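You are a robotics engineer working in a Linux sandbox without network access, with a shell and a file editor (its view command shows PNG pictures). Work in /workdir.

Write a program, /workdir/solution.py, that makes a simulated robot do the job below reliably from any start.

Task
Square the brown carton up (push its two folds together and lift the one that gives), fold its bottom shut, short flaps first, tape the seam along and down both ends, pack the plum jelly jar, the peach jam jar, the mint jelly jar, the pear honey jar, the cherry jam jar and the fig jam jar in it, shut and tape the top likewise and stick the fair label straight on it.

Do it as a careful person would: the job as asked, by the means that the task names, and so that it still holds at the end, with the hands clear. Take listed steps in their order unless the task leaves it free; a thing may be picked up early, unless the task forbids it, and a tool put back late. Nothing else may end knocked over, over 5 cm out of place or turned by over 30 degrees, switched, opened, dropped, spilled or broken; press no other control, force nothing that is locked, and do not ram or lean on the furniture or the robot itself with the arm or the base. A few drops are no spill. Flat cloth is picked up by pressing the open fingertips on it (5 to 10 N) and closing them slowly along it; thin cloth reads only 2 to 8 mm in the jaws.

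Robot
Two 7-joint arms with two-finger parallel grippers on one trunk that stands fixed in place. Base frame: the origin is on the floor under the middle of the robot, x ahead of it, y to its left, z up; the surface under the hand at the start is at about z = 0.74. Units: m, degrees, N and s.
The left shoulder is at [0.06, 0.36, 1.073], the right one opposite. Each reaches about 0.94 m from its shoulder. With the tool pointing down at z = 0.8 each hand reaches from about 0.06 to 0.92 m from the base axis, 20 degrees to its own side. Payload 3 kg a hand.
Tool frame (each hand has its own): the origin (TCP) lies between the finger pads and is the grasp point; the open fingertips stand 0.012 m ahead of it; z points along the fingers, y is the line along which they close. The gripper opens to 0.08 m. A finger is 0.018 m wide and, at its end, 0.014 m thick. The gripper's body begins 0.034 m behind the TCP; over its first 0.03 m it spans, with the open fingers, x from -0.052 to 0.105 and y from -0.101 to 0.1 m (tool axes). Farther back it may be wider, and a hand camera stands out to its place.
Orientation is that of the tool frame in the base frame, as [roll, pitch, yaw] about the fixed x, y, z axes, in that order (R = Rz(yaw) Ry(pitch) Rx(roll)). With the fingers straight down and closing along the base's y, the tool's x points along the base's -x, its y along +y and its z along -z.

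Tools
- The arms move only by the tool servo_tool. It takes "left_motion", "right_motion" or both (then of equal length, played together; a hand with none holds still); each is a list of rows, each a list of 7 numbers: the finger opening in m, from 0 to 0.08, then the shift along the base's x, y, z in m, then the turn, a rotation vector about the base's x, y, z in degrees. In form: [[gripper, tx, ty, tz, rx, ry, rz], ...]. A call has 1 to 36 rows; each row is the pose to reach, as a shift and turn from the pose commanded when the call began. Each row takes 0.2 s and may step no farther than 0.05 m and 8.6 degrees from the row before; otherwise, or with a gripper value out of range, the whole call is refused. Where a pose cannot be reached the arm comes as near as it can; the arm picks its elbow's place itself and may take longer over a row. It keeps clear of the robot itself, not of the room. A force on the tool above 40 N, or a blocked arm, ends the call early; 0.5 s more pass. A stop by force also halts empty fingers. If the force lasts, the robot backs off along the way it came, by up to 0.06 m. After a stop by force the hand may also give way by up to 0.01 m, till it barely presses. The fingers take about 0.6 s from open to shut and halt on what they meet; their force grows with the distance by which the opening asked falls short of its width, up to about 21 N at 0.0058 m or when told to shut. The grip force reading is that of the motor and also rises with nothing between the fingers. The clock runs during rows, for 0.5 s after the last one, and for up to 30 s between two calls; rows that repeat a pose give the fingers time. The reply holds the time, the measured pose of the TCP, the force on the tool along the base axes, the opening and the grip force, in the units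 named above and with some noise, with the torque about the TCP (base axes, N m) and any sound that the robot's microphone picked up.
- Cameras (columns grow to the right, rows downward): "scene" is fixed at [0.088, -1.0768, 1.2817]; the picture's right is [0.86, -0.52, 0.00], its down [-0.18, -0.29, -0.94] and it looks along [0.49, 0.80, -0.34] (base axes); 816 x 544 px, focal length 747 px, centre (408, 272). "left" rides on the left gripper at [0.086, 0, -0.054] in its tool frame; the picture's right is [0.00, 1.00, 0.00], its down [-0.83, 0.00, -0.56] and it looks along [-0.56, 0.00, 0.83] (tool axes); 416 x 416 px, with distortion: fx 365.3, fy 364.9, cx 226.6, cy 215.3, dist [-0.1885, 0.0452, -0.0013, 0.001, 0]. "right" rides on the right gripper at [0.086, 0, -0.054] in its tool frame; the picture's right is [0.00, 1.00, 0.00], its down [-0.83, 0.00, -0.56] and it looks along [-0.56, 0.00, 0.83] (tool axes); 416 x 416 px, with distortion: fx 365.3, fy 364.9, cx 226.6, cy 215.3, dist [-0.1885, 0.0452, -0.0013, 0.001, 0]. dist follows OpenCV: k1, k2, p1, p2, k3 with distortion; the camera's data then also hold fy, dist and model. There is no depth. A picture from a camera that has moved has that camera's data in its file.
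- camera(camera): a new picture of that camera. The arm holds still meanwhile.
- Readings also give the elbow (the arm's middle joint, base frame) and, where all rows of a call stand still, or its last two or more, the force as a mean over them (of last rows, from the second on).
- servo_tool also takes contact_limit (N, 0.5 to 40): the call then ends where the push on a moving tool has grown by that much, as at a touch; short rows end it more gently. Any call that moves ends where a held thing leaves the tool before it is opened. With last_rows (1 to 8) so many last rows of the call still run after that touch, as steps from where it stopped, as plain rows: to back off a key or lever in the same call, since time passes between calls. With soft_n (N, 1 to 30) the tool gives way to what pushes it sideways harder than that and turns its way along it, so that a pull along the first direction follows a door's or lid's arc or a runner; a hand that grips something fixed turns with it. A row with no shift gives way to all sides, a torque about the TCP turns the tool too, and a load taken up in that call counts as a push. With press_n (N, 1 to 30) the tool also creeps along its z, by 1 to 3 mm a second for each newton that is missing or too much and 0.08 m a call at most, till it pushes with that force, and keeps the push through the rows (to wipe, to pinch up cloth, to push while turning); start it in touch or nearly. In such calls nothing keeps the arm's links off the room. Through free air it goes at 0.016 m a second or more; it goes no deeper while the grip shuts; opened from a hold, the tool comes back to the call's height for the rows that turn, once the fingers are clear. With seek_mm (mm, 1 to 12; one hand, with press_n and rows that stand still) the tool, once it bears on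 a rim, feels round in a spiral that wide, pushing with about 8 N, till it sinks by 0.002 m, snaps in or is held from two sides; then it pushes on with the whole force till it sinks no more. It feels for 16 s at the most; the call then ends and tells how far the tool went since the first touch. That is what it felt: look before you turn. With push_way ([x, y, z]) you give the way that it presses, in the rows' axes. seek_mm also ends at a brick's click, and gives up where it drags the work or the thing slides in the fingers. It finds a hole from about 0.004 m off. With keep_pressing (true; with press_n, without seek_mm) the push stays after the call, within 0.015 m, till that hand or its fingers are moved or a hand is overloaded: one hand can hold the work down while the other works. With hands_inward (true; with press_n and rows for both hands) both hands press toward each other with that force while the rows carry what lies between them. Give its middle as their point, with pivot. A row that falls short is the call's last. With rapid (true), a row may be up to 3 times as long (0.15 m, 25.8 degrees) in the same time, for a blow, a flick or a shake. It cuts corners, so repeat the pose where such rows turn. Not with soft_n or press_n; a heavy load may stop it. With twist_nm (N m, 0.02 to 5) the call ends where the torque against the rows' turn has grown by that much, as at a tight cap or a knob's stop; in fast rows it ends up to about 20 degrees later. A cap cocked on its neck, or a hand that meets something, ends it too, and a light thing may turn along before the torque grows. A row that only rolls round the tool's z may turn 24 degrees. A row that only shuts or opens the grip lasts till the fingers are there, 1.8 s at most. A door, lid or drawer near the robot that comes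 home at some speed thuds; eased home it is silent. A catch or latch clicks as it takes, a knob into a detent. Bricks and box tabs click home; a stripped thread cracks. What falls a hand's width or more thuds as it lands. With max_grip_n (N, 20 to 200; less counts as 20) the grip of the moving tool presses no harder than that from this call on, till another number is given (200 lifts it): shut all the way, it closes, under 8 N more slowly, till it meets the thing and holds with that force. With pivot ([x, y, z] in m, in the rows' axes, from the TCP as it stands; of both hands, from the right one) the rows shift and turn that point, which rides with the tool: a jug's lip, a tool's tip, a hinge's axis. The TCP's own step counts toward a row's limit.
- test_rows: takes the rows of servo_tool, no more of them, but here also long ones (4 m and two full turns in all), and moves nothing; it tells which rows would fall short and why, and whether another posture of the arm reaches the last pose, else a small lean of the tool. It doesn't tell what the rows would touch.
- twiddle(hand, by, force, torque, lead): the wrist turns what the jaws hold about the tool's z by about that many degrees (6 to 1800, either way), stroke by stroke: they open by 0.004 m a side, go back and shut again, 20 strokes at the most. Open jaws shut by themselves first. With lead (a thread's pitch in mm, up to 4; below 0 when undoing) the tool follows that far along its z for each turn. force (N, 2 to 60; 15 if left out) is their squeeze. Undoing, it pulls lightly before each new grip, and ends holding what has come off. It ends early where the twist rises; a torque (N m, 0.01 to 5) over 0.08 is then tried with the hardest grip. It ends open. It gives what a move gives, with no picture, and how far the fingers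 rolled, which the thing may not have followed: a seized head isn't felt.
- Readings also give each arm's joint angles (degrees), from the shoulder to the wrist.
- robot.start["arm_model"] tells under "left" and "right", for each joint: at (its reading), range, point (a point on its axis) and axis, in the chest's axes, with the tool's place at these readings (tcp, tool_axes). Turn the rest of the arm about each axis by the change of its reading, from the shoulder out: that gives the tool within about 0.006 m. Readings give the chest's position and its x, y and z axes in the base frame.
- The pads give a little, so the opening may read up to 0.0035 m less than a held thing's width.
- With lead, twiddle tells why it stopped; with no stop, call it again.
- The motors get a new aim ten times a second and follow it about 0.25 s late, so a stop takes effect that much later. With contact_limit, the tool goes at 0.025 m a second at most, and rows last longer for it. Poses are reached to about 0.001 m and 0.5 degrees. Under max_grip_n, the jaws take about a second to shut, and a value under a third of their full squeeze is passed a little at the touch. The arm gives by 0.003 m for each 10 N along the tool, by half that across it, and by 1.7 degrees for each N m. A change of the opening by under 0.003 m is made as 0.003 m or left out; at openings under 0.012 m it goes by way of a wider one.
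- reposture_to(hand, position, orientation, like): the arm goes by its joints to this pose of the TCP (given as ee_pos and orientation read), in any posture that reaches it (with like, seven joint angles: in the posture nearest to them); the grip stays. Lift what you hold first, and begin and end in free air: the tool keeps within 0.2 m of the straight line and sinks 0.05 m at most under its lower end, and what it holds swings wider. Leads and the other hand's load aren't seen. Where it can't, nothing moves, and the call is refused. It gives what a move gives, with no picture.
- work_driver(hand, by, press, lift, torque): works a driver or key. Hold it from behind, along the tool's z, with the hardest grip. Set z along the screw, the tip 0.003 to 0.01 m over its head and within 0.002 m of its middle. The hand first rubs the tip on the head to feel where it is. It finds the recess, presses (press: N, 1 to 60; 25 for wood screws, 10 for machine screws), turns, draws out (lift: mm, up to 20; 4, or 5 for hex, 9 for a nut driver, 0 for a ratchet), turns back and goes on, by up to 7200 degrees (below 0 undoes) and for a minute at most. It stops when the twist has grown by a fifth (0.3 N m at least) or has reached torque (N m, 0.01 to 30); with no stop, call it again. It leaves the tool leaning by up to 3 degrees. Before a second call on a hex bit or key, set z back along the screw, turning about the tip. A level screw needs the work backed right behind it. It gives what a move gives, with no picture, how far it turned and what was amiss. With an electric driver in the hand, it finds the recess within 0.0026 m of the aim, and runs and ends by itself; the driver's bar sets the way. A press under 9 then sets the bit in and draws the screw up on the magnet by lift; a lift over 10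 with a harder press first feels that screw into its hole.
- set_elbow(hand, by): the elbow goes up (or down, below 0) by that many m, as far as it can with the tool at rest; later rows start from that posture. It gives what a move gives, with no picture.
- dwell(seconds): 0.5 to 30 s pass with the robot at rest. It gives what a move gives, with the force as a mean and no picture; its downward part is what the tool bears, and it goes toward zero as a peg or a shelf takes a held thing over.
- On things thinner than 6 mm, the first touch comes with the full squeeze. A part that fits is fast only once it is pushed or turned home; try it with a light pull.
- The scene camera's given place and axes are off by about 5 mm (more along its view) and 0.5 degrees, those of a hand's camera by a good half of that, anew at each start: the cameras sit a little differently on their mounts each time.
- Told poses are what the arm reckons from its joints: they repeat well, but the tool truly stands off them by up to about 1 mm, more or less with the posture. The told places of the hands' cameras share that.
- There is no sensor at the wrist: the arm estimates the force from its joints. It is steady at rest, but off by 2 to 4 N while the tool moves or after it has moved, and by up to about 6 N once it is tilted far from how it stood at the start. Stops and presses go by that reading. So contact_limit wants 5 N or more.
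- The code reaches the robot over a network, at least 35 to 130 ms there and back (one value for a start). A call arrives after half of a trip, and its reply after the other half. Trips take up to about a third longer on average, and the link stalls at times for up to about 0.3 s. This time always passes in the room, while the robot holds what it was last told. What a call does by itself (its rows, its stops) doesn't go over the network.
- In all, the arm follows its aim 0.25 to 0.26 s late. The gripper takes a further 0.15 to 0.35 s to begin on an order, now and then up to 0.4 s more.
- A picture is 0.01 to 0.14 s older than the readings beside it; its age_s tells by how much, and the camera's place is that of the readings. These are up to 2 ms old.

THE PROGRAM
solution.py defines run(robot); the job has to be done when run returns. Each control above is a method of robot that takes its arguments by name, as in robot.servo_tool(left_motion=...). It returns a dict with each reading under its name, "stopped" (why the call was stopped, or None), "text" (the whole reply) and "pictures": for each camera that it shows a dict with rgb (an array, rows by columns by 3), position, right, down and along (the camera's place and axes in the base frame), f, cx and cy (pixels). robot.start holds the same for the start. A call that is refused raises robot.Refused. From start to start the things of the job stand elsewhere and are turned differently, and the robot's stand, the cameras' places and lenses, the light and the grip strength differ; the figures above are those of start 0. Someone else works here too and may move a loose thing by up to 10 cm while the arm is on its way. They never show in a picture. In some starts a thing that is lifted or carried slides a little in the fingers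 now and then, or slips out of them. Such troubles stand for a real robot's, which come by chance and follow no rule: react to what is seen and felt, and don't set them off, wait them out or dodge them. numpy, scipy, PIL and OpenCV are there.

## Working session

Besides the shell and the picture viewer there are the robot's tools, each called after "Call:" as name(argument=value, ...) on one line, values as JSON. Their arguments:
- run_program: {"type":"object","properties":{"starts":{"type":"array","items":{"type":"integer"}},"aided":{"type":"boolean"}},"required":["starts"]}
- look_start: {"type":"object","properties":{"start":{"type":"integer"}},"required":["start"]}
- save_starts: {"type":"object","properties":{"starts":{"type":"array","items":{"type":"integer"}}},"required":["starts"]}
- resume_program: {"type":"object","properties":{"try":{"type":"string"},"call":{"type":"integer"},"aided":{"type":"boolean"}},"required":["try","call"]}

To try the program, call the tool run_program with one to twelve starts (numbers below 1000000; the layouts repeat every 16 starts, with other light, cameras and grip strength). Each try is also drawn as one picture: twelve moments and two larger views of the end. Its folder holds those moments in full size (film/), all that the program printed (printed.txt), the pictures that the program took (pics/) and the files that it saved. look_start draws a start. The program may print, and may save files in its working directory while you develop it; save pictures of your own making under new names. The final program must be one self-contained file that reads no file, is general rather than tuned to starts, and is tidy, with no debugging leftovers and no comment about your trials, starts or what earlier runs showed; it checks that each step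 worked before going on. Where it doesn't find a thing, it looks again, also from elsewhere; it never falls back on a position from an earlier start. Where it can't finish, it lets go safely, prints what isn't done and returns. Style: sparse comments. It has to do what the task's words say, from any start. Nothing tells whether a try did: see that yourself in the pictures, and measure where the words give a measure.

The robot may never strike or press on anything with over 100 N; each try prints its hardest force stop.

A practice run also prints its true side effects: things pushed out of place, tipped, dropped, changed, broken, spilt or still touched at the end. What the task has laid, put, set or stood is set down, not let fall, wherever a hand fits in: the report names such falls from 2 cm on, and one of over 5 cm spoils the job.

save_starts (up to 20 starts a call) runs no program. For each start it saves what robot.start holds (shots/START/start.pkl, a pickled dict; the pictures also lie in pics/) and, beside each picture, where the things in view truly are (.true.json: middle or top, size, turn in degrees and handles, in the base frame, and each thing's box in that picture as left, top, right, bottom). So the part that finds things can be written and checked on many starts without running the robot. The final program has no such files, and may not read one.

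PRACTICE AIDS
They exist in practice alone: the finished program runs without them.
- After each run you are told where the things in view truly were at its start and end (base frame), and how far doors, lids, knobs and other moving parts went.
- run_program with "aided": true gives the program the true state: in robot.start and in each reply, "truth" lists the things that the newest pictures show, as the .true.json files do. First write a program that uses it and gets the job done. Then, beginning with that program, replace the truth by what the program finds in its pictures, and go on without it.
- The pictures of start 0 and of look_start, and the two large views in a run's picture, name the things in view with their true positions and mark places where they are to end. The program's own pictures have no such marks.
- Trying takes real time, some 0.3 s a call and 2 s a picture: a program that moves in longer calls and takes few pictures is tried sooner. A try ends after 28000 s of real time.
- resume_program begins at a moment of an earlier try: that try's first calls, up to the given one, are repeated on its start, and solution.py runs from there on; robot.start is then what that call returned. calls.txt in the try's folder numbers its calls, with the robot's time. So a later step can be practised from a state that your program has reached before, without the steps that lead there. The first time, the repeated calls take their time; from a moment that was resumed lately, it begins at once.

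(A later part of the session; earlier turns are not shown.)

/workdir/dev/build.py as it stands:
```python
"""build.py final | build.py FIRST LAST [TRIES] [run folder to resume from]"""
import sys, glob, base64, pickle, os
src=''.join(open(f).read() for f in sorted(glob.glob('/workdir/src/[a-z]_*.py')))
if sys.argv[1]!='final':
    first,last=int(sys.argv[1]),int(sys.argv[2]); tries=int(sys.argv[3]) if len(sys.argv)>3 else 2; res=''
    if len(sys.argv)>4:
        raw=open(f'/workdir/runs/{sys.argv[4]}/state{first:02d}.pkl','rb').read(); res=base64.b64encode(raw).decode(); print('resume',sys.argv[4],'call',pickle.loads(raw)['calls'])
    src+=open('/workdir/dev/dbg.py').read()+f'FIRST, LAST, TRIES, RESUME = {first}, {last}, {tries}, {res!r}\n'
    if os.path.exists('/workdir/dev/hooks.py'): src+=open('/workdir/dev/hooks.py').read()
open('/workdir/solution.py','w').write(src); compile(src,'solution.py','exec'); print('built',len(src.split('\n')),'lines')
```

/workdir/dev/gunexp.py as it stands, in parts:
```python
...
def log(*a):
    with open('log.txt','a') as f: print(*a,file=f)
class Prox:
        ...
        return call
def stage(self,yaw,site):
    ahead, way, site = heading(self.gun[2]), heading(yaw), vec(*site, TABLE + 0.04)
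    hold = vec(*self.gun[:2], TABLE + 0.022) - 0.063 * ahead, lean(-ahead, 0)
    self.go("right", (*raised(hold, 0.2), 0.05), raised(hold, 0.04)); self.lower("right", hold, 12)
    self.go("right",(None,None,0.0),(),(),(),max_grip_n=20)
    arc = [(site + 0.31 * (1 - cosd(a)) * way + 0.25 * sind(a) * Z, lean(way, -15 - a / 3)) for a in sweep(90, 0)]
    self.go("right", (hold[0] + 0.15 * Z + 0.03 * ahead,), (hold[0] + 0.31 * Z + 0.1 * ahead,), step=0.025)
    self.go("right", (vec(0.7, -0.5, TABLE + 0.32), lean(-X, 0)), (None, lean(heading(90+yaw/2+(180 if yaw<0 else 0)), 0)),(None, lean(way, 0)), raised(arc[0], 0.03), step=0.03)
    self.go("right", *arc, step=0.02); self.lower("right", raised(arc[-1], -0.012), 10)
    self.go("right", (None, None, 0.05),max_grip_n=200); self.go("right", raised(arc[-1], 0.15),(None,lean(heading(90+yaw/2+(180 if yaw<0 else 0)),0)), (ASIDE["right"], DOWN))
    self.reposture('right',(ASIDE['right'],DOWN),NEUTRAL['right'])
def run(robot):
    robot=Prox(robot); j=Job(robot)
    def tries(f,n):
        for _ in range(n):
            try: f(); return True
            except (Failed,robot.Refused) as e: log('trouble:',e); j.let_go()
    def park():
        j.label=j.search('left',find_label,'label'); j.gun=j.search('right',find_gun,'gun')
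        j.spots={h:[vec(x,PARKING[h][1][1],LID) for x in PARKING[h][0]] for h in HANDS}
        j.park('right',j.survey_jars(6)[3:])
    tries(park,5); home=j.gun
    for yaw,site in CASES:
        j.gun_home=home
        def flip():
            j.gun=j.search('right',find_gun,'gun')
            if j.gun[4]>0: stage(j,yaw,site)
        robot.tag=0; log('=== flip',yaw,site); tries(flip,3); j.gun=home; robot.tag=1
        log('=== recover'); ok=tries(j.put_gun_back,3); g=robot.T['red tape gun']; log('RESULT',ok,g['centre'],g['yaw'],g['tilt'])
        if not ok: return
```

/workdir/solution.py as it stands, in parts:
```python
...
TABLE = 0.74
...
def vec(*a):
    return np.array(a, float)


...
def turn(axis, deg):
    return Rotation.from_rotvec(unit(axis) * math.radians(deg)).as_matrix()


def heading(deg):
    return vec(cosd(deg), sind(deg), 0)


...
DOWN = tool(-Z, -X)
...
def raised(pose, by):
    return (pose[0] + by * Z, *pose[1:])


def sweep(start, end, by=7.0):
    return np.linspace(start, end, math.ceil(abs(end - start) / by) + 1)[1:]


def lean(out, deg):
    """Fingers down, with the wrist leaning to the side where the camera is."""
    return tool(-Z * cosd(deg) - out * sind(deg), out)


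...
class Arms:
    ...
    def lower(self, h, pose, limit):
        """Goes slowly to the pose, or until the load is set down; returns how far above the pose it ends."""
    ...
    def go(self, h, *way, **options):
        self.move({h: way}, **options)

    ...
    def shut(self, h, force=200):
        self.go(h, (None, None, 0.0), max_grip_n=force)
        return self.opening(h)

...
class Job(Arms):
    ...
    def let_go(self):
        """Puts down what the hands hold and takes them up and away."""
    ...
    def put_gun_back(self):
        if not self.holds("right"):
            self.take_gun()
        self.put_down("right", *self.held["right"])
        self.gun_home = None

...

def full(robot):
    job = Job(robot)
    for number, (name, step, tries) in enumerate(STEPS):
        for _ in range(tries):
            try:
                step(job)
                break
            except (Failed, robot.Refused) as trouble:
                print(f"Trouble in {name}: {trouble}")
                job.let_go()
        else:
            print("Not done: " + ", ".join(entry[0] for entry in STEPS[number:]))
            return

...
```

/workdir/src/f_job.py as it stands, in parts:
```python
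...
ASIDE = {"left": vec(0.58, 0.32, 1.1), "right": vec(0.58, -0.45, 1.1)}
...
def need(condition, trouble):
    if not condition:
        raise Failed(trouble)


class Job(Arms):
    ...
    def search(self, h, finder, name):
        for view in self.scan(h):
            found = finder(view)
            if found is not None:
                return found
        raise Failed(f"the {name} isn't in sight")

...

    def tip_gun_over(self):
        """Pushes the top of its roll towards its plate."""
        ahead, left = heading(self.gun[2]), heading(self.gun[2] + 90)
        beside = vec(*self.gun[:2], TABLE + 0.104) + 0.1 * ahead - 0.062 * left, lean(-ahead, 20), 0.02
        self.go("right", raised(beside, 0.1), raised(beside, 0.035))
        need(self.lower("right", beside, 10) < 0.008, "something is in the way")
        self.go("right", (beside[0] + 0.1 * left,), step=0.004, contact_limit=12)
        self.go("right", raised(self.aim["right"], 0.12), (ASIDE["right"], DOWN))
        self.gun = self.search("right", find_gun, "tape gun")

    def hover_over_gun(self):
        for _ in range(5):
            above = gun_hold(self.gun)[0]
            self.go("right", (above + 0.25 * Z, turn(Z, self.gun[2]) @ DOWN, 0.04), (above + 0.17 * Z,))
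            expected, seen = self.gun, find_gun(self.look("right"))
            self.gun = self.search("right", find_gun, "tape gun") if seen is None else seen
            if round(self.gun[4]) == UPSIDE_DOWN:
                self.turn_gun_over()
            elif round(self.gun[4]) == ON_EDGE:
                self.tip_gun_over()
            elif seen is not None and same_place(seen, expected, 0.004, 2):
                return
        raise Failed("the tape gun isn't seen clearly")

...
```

```bash
cd /workdir && python dev/build.py final && cp solution.py keep/sol_097.py && python - <<'E'
s=open('solution.py').read().replace('def run(robot):','def full(robot):')
g=open('dev/gunexp.py').read(); g=g[:g.index('def stage')]
g+='''
def run(robot):
    robot=Prox(robot); robot.tag=1; j=Job(robot); j.gun=j.gun_home=vec(0.6897,-0.5102,0.47,0.054,1)
    for _ in range(3):
        try: j.put_gun_back(); break
        except (Failed,robot.Refused) as e: log('trouble:',e); j.let_go()
    log('RESULT',robot.T['red tape gun'])
'''
open('solution.py','w').write(s+g); compile(s+g,'s','exec')
E
```

```text
built 1553 lines
```

Call:
resume_program(try="096_start212", call=270, aided=true)

```text
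start 212: the program ran to its end; ended at 637 s after 100 calls; force stops 0; side effects: fair gun on the floor; picture: runs/097_start212/film.png
truly, at the start (base frame, m): brown carton middle [0.756, -0.048, 0.742], turned -83.0 degrees; plum jelly jar middle [0.643, 0.13, 0.772], turned -72.0 degrees; brown carton inside top [0.717, -0.053, 0.816], turned -83.0 degrees; peach jam jar middle [0.735, 0.136, 0.772], turned -49.0 degrees; mint jelly jar middle [0.846, 0.131, 0.772], turned -64.0 degrees; pear honey jar middle [0.632, -0.333, 0.772], turned -85.0 degrees; cherry jam jar middle [0.734, -0.339, 0.772], turned -129.0 degrees; fig jam jar middle [0.84, -0.372, 0.772], turned -98.0 degrees; fair label middle [0.774, 0.278, 0.815], turned -71.0 degrees; brown carton back bottom flap middle [0.692, -0.202, 0.751], turned to 0.0 degrees (shut 90.0, open 0.0); brown carton right bottom flap middle [0.7, -0.234, 0.744], turned to -0.0 degrees (shut 90.0, open 0.0); brown carton front bottom flap middle [0.674, -0.058, 0.742], turned to 0.0 degrees (shut 90.0, open 0.0); brown carton left bottom flap middle [0.674, -0.025, 0.748], turned to 0.0 degrees (shut 90.0, open 0.0); brown carton back wall middle [0.774, -0.191, 0.751], turned to 178.0 degrees (shut 90.0, open 0.0); label feeder middle [0.805, 0.289, 0.777], turned -71.0 degrees; brown carton left wall middle [0.752, -0.015, 0.748], turned to 2.0 degrees (shut 90.0, open 0.0)
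truly, at the end (base frame, m): brown carton middle [0.648, -0.168, 0.859], turned -10.0 degrees; plum jelly jar middle [0.763, 0.556, 0.772], turned -56.0 degrees; peach jam jar middle [0.683, 0.556, 0.772], turned -34.0 degrees; mint jelly jar middle [0.602, 0.556, 0.772], turned -64.0 degrees; pear honey jar middle [0.745, -0.756, 0.772], turned -84.0 degrees; cherry jam jar middle [0.671, -0.756, 0.772], turned -129.0 degrees; fig jam jar middle [0.595, -0.755, 0.772], turned -99.0 degrees; fair label middle [0.774, 0.278, 0.815], turned -71.0 degrees; brown carton front bottom flap middle [0.653, -0.139, 0.927], turned to 53.3 degrees (shut 90.0, open 0.0); label feeder middle [0.805, 0.289, 0.777], turned -71.0 degrees; brown carton left bottom flap middle [0.596, -0.084, 0.899], turned to 92.5 degrees (shut 90.0, open 0.0); brown carton back bottom flap middle [0.676, -0.052, 0.927], turned to 53.3 degrees (shut 90.0, open 0.0); brown carton back wall middle [0.681, -0.023, 0.859], turned to 92.7 degrees (shut 90.0, open 0.0); brown carton front top flap middle [0.648, -0.167, 0.776], turned to 1.4 degrees (shut 90.0, open 0.0); brown carton left wall middle [0.56, -0.076, 0.859], turned to 87.3 degrees (shut 90.0, open 0.0)
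truly, parts that move: brown carton back bottom flap turns from 90 (shut) to 0 (open) degrees: 0 at the start, -6.2 to 90.4 on the way, 53.3 at the end; brown carton right bottom flap turns from 90 (shut) to 0 (open) degrees: -0 at the start, -0 to 155.3 on the way, 93.5 at the end; brown carton front bottom flap turns from 90 (shut) to 0 (open) degrees: 0 at the start, -1.5 to 90.4 on the way, 53.3 at the end; brown carton left bottom flap turns from 90 (shut) to 0 (open) degrees: 0 at the start, 0 to 153.3 on the way, 92.5 at the end; brown carton back wall turns from 90 (shut) to 0 (open) degrees: 178 at the start, 45 to 178 on the way, 92.7 at the end; brown carton left wall turns from 90 (shut) to 0 (open) degrees: 2 at the start, 2 to 135 on the way, 87.3 at the end; brown carton back top flap turns from 90 (shut) to 0 (open) degrees: 0 at the start, 0 to 0.7 on the way, 0.6 at the end; brown carton front top flap turns from 90 (shut) to 0 (open) degrees: 0 at the start, 0 to 1.4 on the way, 1.4 at the end
```

```bash
cd /workdir && cp keep/sol_097.py solution.py; cat runs/097*/log.txt
```

```text
  #1 [ 0.721 -0.51   0.935] [-0. -0.  1.] [ 0.14 -0.06 -0.08] 0.0401 0.1 m68/2 ([0.713, -0.498, 0.786], 31.0, 90) 
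  #3 [ 0.598 -0.35   1.16 ] [ 1. -0.  0.] [0.03 0.01 0.05] 0.08 0.0 m63/4 ([0.713, -0.498, 0.786], 31.0, 90) 
  #5 [ 0.774 -0.529  0.879] [-1. -2. -2.] [ 0.34 -0.23  0.09] 0.0198 0.1 m59/2 ([0.713, -0.498, 0.786], 31.0, 90) 
  #6 [ 0.774 -0.529  0.845] [ 1. -1. -1.] [0.06 0.07 0.02] 0.0198 0.1 m55/2 ([0.713, -0.498, 0.786], 31.0, 90) 
  #7 [ 0.721 -0.445  0.845] [ 0. -2.  0.] [ 0.19 -0.02  0.08] 0.0198 0.0 m54/6 ([0.661, -0.437, 0.786], 60.0, 90) 
  #8 [ 0.579 -0.449  1.1  ] [0. 0. 0.] [ 0.1  -0.09 -0.02] 0.0198 0.0 m53/4 ([0.661, -0.437, 0.786], 60.0, 90) 
  #9 [ 0.599 -0.351  1.16 ] [-0.  0. -1.] [ 0.06 -0.01 -0.06] 0.0794 0.1 m63/4 ([0.661, -0.437, 0.786], 60.0, 90) 
  #11 [ 0.643 -0.464  0.934] [ 1. -1.  1.] [ 0.11  0.11 -0.01] 0.0395 0.2 m56/4 ([0.661, -0.437, 0.786], 60.0, 90) 
  #13 [ 0.728 -0.44   0.88 ] [ 1. -1. -1.] [ 0.31 -0.01  0.05] 0.0196 0.1 m66/2 ([0.661, -0.437, 0.786], 60.0, 90) 
  #14 [ 0.728 -0.44   0.845] [ 0. -0.  1.] [0.15 0.02 0.07] 0.0196 0.1 m62/2 ([0.661, -0.437, 0.786], 60.0, 90) 
  #15 [ 0.642 -0.389  0.845] [ 2. -3. -1.] [0.44 0.06 0.02] 0.0196 0.1 m49/4 ([0.586, -0.402, 0.786], 88.0, 90) 
  #16 [ 0.578 -0.451  1.101] [-0.  0.  0.] [-0.02 -0.07 -0.09] 0.0196 0.1 m53/4 ([0.586, -0.402, 0.786], 88.0, 90) 
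  #17 [ 0.599 -0.35   1.161] [-0.  0.  1.] [ 0.09 -0.1   0.01] 0.0798 0.2 m63/4 ([0.586, -0.402, 0.786], 88.0, 90) 
  #19 [ 0.584 -0.433  0.934] [0. 0. 1.] [ 0.14  0.04 -0.12] 0.0397 0.0 m43/4 ([0.586, -0.402, 0.786], 88.0, 90) 
  #21 [ 0.599 -0.35   1.161] [ 0. -1. -1.] [-0.02 -0.05 -0.01] 0.0798 0.1 m63/4 ([0.586, -0.402, 0.786], 88.0, 90) 
  #23 [ 0.598 -0.551  1.161] [0. 1. 1.] [-0.09  0.07 -0.02] 0.0798 0.1 m70/4 ([0.586, -0.402, 0.786], 88.0, 90) 
  #25 [ 0.598 -0.17   1.161] [-1. -1.  0.] [ 0.13 -0.19  0.08] 0.0798 0.1 m70/4 None 
  #27 [ 0.699 -0.399  1.101] [ 1. -0.  1.] [0.05 0.05 0.  ] 0.0798 0.0 m69/4 ([0.586, -0.402, 0.786], 88.0, 90) 
  #29 [ 0.62  -0.65   1.101] [ 0. -0.  1.] [ 0.05 -0.11 -0.02] 0.0798 0.0 m72/4 ([0.586, -0.402, 0.786], 88.0, 90) 
  #31 [ 0.519 -0.451  1.1  ] [-0.  1.  0.] [-0.09 -0.07  0.08] 0.0798 0.1 m43/4 ([0.586, -0.402, 0.786], 88.0, 90) 
  #33 [ 0.646 -0.368  0.88 ] [ 1. -1. -1.] [0.07 0.07 0.02] 0.0196 0.1 m56/4 ([0.586, -0.402, 0.786], 88.0, 90) 
  #34 [ 0.646 -0.369  0.845] [ 0. -1.  0.] [0.06 0.   0.09] 0.0196 0.1 m56/4 ([0.586, -0.402, 0.786], 88.0, 90) 
  #35 [ 0.546 -0.368  0.845] [ 2.  0. -0.] [0.08 0.13 0.06] 0.0196 0.1 m36/4 None 
  #36 [ 0.579 -0.451  1.101] [ 1.  1. -1.] [-0.06  0.13  0.05] 0.0196 0.1 m54/4 None 
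  #37 [ 0.599 -0.35   1.161] [0. 0. 0.] [ 0.   -0.06 -0.01] 0.0798 0.1 m63/4 None 
  #39 [ 0.599 -0.55   1.161] [0. 0. 0.] [-0.04  0.04  0.04] 0.0798 0.1 m70/4 None 
  #41 [ 0.599 -0.172  1.161] [ 1. -1.  1.] [0.09 0.08 0.06] 0.0798 0.0 m70/4 None 
  #43 [ 0.699 -0.399  1.102] [ 0. -1.  0.] [ 0.1  -0.03  0.14] 0.0798 0.1 m69/4 None 
  #45 [ 0.619 -0.649  1.1  ] [-1.  0.  0.] [-0.02 -0.21  0.07] 0.0798 0.1 m72/4 None 
  #47 [ 0.52  -0.451  1.101] [ 1.  0. -0.] [0.14 0.18 0.13] 0.0798 0.1 m43/4 None 
trouble: the tape gun isn't in sight
  #50 [ 0.52  -0.451  1.151] [ 0. -0.  0.] [ 0.03  0.05 -0.02] 0.0798 0.0 m49/4 None 
  #51 [ 0.52  -0.451  1.151] [ 0. -0.  0.] [0.   0.05 0.  ] 0.0798 0.2 m49/4 None 
  #57 [ 0.585 -0.435  0.934] [ 1. -1.  0.] [0.24 0.12 0.14] 0.0397 0.1 m43/4 None 
  #59 [ 0.6  -0.35  1.16] [-0. -1. -1.] [ 0.17 -0.24  0.02] 0.0798 0.1 m63/4 None 
  #61 [ 0.6   -0.549  1.161] [ 1. -0. -0.] [ 0.03 -0.06 -0.04] 0.0798 0.0 m70/4 None 
  #63 [ 0.601 -0.171  1.16 ] [0. 0. 1.] [0.02 0.1  0.08] 0.0798 0.0 m70/4 None 
  #65 [ 0.7   -0.399  1.1  ] [-0. -1.  1.] [ 0.22 -0.07  0.05] 0.0798 0.1 m69/4 None 
  #67 [ 0.621 -0.649  1.1  ] [ 0.  0. -0.] [0.08 0.05 0.07] 0.0798 0.1 m71/4 None 
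  #69 [ 0.522 -0.45   1.1  ] [ 0. -0. -0.] [ 0.17 -0.12  0.07] 0.0798 0.0 m43/4 None 
trouble: the tape gun isn't in sight
  #72 [ 0.521 -0.45   1.15 ] [ 0. -0.  0.] [-0.04  0.06  0.03] 0.0798 0.0 m49/4 None 
  #73 [ 0.521 -0.45   1.15 ] [ 1. -0. -0.] [0.   0.1  0.04] 0.0798 0.1 m49/4 None 
  #79 [ 0.584 -0.435  0.934] [-0.  1.  0.] [-0.06 -0.01 -0.13] 0.0397 0.2 m43/4 None 
  #81 [ 0.6  -0.35  1.16] [-1. -0.  1.] [ 0.04 -0.12  0.13] 0.0798 0.1 m64/4 None 
  #83 [ 0.6  -0.55  1.16] [1. 0. 0.] [0.02 0.   0.05] 0.0798 0.0 m71/4 None 
  #85 [ 0.6   -0.169  1.16 ] [ 1. -1.  0.] [ 0.07 -0.12 -0.01] 0.0798 0.0 m71/4 None 
  #87 [ 0.7   -0.399  1.099] [-0.  0.  1.] [-0.08 -0.16  0.22] 0.0798 0.0 m68/4 None 
  #89 [ 0.62  -0.651  1.1  ] [0. 0. 1.] [0.05 0.17 0.03] 0.0798 0.2 m71/4 None 
  #91 [ 0.52  -0.449  1.1  ] [0. 0. 0.] [-0.01  0.05 -0.02] 0.0798 0.1 m43/4 None 
trouble: the tape gun isn't in sight
  #94 [ 0.52 -0.45  1.15] [ 1. -0. -1.] [0.1  0.14 0.09] 0.0798 0.0 m49/4 None 
  #95 [ 0.52  -0.45   1.149] [ 0. -0. -1.] [0.07 0.14 0.09] 0.0798 0.0 m49/4 None 
RESULT {'name': 'red tape gun', 'centre': [0.586, -0.402, 0.786], 'size': [0.307, 0.125, 0.058], 'yaw': 88.0, 'tilt': 90, 'foot_top_z': [0.706, 0.865], 'handles': [[0.584, -0.493, 0.758]]}
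```

```bash
cd /workdir && python - <<'E'
p='src/f_job.py'; s=open(p).read()
a=s.index('    def tip_gun_over(self):'); b=s.index('    def hover_over_gun')
s=s[:a]+'''    def lean_gun_over(self):
        """Takes it by the top of its roll, and leans it towards its plate until it lies down."""
        ahead, site, lever = heading(self.gun[2]), vec(0.76, -0.54, TABLE + 0.003), vec(0, -0.028, 0.093)
        hold = vec(*self.gun[:2], TABLE + lever[2]) + 0.095 * ahead, lean(-ahead, 0)
        self.go("right", (*raised(hold, 0.12), 0.08), raised(hold, 0.045))
        need(self.lower("right", hold, 12) < 0.008, "something is in the way")
        need(0.042 < self.shut("right") < 0.062, "the fingers missed the gun's roll")
        self.go("right", raised(hold, 0.09), (site + lever + 0.09 * Z, DOWN), (site + lever,), step=0.02, deg=5)
        self.go("right", *[(site + turn(X, a) @ lever, turn(X, a) @ DOWN) for a in sweep(0, -48)], step=0.008)
        p, R = self.aim["right"]
        self.go("right", (p, R, 0.08))
        self.go("right", (p - 0.055 * R[:, 2],), step=0.005)
        self.go("right", raised(self.aim["right"], 0.15), (ASIDE["right"], DOWN))
        self.gun = self.search("right", find_gun, "tape gun")

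'''+s[b:]
s=s.replace('self.tip_gun_over()','self.lean_gun_over()')
open(p,'w').write(s)
E
python dev/build.py final && cp solution.py keep/sol_098.py && python - <<'E'
s=open('solution.py').read().replace('def run(robot):','def full(robot):')
g=open('dev/gunexp.py').read(); g=g[:g.index('def stage')]
g+='''
def run(robot):
    robot=Prox(robot); robot.tag=1; j=Job(robot); j.gun=j.gun_home=vec(0.6897,-0.5102,0.47,0.054,1)
    try: j.put_gun_back()
    except (Failed,robot.Refused) as e: log('trouble:',e)
    log('RESULT',robot.T['red tape gun'])
'''
open('solution.py','w').write(s+g); compile(s+g,'s','exec')
E
```

```text
built 1558 lines
```

Call:
resume_program(try="096_start212", call=270, aided=true)

```text
start 212: the program ran to its end; ended at 524 s after 25 calls; force stops 0; side effects: none; picture: runs/098_start212/film.png
truly, at the start (base frame, m): brown carton middle [0.756, -0.048, 0.742], turned -83.0 degrees; plum jelly jar middle [0.643, 0.13, 0.772], turned -72.0 degrees; brown carton inside top [0.717, -0.053, 0.816], turned -83.0 degrees; peach jam jar middle [0.735, 0.136, 0.772], turned -49.0 degrees; mint jelly jar middle [0.846, 0.131, 0.772], turned -64.0 degrees; pear honey jar middle [0.632, -0.333, 0.772], turned -85.0 degrees; cherry jam jar middle [0.734, -0.339, 0.772], turned -129.0 degrees; fig jam jar middle [0.84, -0.372, 0.772], turned -98.0 degrees; fair label middle [0.774, 0.278, 0.815], turned -71.0 degrees; brown carton back bottom flap middle [0.692, -0.202, 0.751], turned to 0.0 degrees (shut 90.0, open 0.0); brown carton right bottom flap middle [0.7, -0.234, 0.744], turned to -0.0 degrees (shut 90.0, open 0.0); brown carton front bottom flap middle [0.674, -0.058, 0.742], turned to 0.0 degrees (shut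 90.0, open 0.0); brown carton left bottom flap middle [0.674, -0.025, 0.748], turned to 0.0 degrees (shut 90.0, open 0.0); brown carton back wall middle [0.774, -0.191, 0.751], turned to 178.0 degrees (shut 90.0, open 0.0); label feeder middle [0.805, 0.289, 0.777], turned -71.0 degrees; brown carton left wall middle [0.752, -0.015, 0.748], turned to 2.0 degrees (shut 90.0, open 0.0)
truly, at the end (base frame, m): brown carton middle [0.648, -0.168, 0.859], turned -10.0 degrees; plum jelly jar middle [0.763, 0.556, 0.772], turned -56.0 degrees; peach jam jar middle [0.683, 0.556, 0.772], turned -34.0 degrees; mint jelly jar middle [0.602, 0.556, 0.772], turned -64.0 degrees; pear honey jar middle [0.745, -0.756, 0.772], turned -84.0 degrees; cherry jam jar middle [0.671, -0.756, 0.772], turned -129.0 degrees; fig jam jar middle [0.595, -0.755, 0.772], turned -99.0 degrees; fair label middle [0.774, 0.278, 0.815], turned -71.0 degrees; red tape gun middle [0.758, -0.493, 0.769], turned 0.0 degrees; brown carton front bottom flap middle [0.653, -0.139, 0.927], turned to 53.3 degrees (shut 90.0, open 0.0); label feeder middle [0.805, 0.289, 0.777], turned -71.0 degrees; brown carton back bottom flap middle [0.676, -0.052, 0.927], turned to 53.3 degrees (shut 90.0, open 0.0); brown carton back wall middle [0.681, -0.023, 0.859], turned to 92.7 degrees (shut 90.0, open 0.0); brown carton left bottom flap middle [0.596, -0.084, 0.899], turned to 92.5 degrees (shut 90.0, open 0.0)
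truly, parts that move: brown carton back bottom flap turns from 90 (shut) to 0 (open) degrees: 0 at the start, 0 to 53.3 on the way, 53.3 at the end; brown carton right bottom flap turns from 90 (shut) to 0 (open) degrees: -0 at the start, -0 to 93.5 on the way, 93.5 at the end; brown carton front bottom flap turns from 90 (shut) to 0 (open) degrees: 0 at the start, 0 to 53.3 on the way, 53.3 at the end; brown carton left bottom flap turns from 90 (shut) to 0 (open) degrees: 0 at the start, 0 to 92.5 on the way, 92.5 at the end; brown carton back wall turns from 90 (shut) to 0 (open) degrees: 178 at the start, 92.7 to 178 on the way, 92.7 at the end; brown carton left wall turns from 90 (shut) to 0 (open) degrees: 2 at the start, 2 to 87.3 on the way, 87.3 at the end; brown carton front top flap turns from 90 (shut) to 0 (open) degrees: 1.4 at the start, 1.4 to 1.4 on the way, 1.4 at the end; brown carton right top flap turns from 90 (shut) to 0 (open) degrees: 0 at the start, 0 to 0 on the way, 0 at the end
```

```bash
cd /workdir && cp keep/sol_098.py solution.py; cat runs/098*/log.txt
```

```text
  #1 [ 0.721 -0.51   0.935] [-0. -0.  1.] [ 0.14 -0.06 -0.08] 0.0401 0.1 m68/2 ([0.713, -0.498, 0.786], 31.0, 90) 
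  #3 [ 0.599 -0.35   1.161] [ 0. -0.  0.] [0.07 0.04 0.03] 0.08 0.0 m63/4 ([0.713, -0.498, 0.786], 31.0, 90) 
  #5 [ 0.736 -0.48   0.879] [ 0.  0. -1.] [0.08 0.06 0.02] 0.08 0.1 m62/2 ([0.713, -0.498, 0.786], 31.0, 90) 
  #6 [ 0.737 -0.48   0.834] [1. 0. 1.] [0.06 0.14 0.07] 0.08 0.1 m57/2 ([0.713, -0.498, 0.786], 31.0, 90) 
  #7 [ 0.737 -0.48   0.834] [1. 0. 1.] [-0.06  0.42  0.03] 0.05 45.0 m57/2 ([0.712, -0.496, 0.786], 32.0, 90) 
  #8 [ 0.759 -0.568  0.837] [-1. -0. -3.] [ 0.1  -0.16  0.  ] 0.05 45.0 m50/2 ([0.73, -0.569, 0.788], 0.0, 90) 
  #9 [ 0.759 -0.489  0.827] [-1. -0. -1.] [ 0.4  -0.17  0.09] 0.05 45.4 m43/2 ([0.73, -0.526, 0.795], 5.0, 41) 
  #10 [ 0.759 -0.489  0.827] [0. 1. 2.] [ 0.22 -0.08 -0.01] 0.08 0.3 m43/2 ([0.73, -0.522, 0.785], 6.0, 35) 
  #11 [ 0.758 -0.449  0.864] [ 0. -0.  3.] [ 0.35 -0.1  -0.11] 0.08 0.1 m47/2 ([0.734, -0.512, 0.769], -2.0, 0) 
  #12 [ 0.579 -0.45   1.1  ] [ 1. -1.  0.] [0.21 0.12 0.04] 0.08 0.0 m53/4 ([0.734, -0.512, 0.769], -2.0, 0) 
  #13 [ 0.598 -0.35   1.161] [ 0. -1. -1.] [ 0.07 -0.02  0.07] 0.08 0.0 m63/4 None 
  #15 [ 0.698 -0.526  0.934] [ 0. -1.  0.] [ 0.17  0.04 -0.01] 0.0399 0.0 m68/2 ([0.734, -0.512, 0.769], -2.0, 0) 
  #17 [ 0.696 -0.526  0.805] [-2. -1. -1.] [ 0.24 -0.28 -0.12] 0.0399 0.2 m52/6 ([0.734, -0.512, 0.769], -2.0, 0) 
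  #18 [ 0.697 -0.526  0.765] [-0. -2. -0.] [ 0.29 -0.06 -0.04] 0.0399 0.0 m49/6 ([0.734, -0.512, 0.769], -2.0, 0) 
  #19 [ 0.696 -0.526  0.765] [-0. -2.  0.] [0.33 0.15 0.05] 0.022 45.1 m49/6 ([0.734, -0.51, 0.769], -1.0, 0) 
  #20 [ 0.696 -0.526  0.914] [-1. -1. -5.] [-0.04  0.1  -0.08] 0.022 44.8 m60/4 ([0.733, -0.51, 0.918], -1.0, 1) 
  #21 [ 0.721 -0.51   0.798] [-0. -1. -4.] [ 0.14  0.08 -0.01] 0.022 44.9 m54/6 ([0.758, -0.493, 0.803], 0.0, 0) 
  #22 [ 0.721 -0.51   0.766] [ 0. -0. -5.] [-0.03  0.07 -0.12] 0.022 45.0 m51/6 ([0.758, -0.493, 0.77], 0.0, 0) 
  #23 [ 0.722 -0.51   0.766] [ 0. -0. -1.] [ 0.03 -0.13 -0.13] 0.038 0.0 m51/6 ([0.758, -0.493, 0.769], 0.0, 0) 
  #24 [ 0.721 -0.51   0.791] [-0. -0. -0.] [ 0.01 -0.05 -0.23] 0.038 0.1 m53/6 ([0.758, -0.493, 0.769], 0.0, 0) 
  #25 [ 0.721 -0.51   0.916] [-1. -0. -1.] [ 0.01 -0.11  0.03] 0.038 0.1 m63/6 ([0.758, -0.493, 0.769], 0.0, 0) 
RESULT {'name': 'red tape gun', 'centre': [0.758, -0.493, 0.769], 'size': [0.307, 0.125, 0.058], 'yaw': 0.0, 'tilt': 0, 'foot_top_z': [0.74, 0.798], 'handles': [[0.665, -0.511, 0.769]]}
```

```bash
cd /workdir && python dev/build.py final && cmp solution.py keep/sol_098.py && rm -rf keep/src_098 && cp -r src keep/src_098 && (python -m pyflakes solution.py 2>&1 | head -5); grep -nE "open\(|truth|pickle|log\(|import " solution.py; awk 'length>135' solution.py | wc -l; grep -c "#" solution.py
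```

```text
built 1558 lines
python3.13: No module named pyflakes
2:import math
3:from itertools import permutations, product
5:import cv2
6:import numpy as np
7:from scipy.optimize import least_squares
8:from scipy.spatial.transform import Rotation
0
23
```

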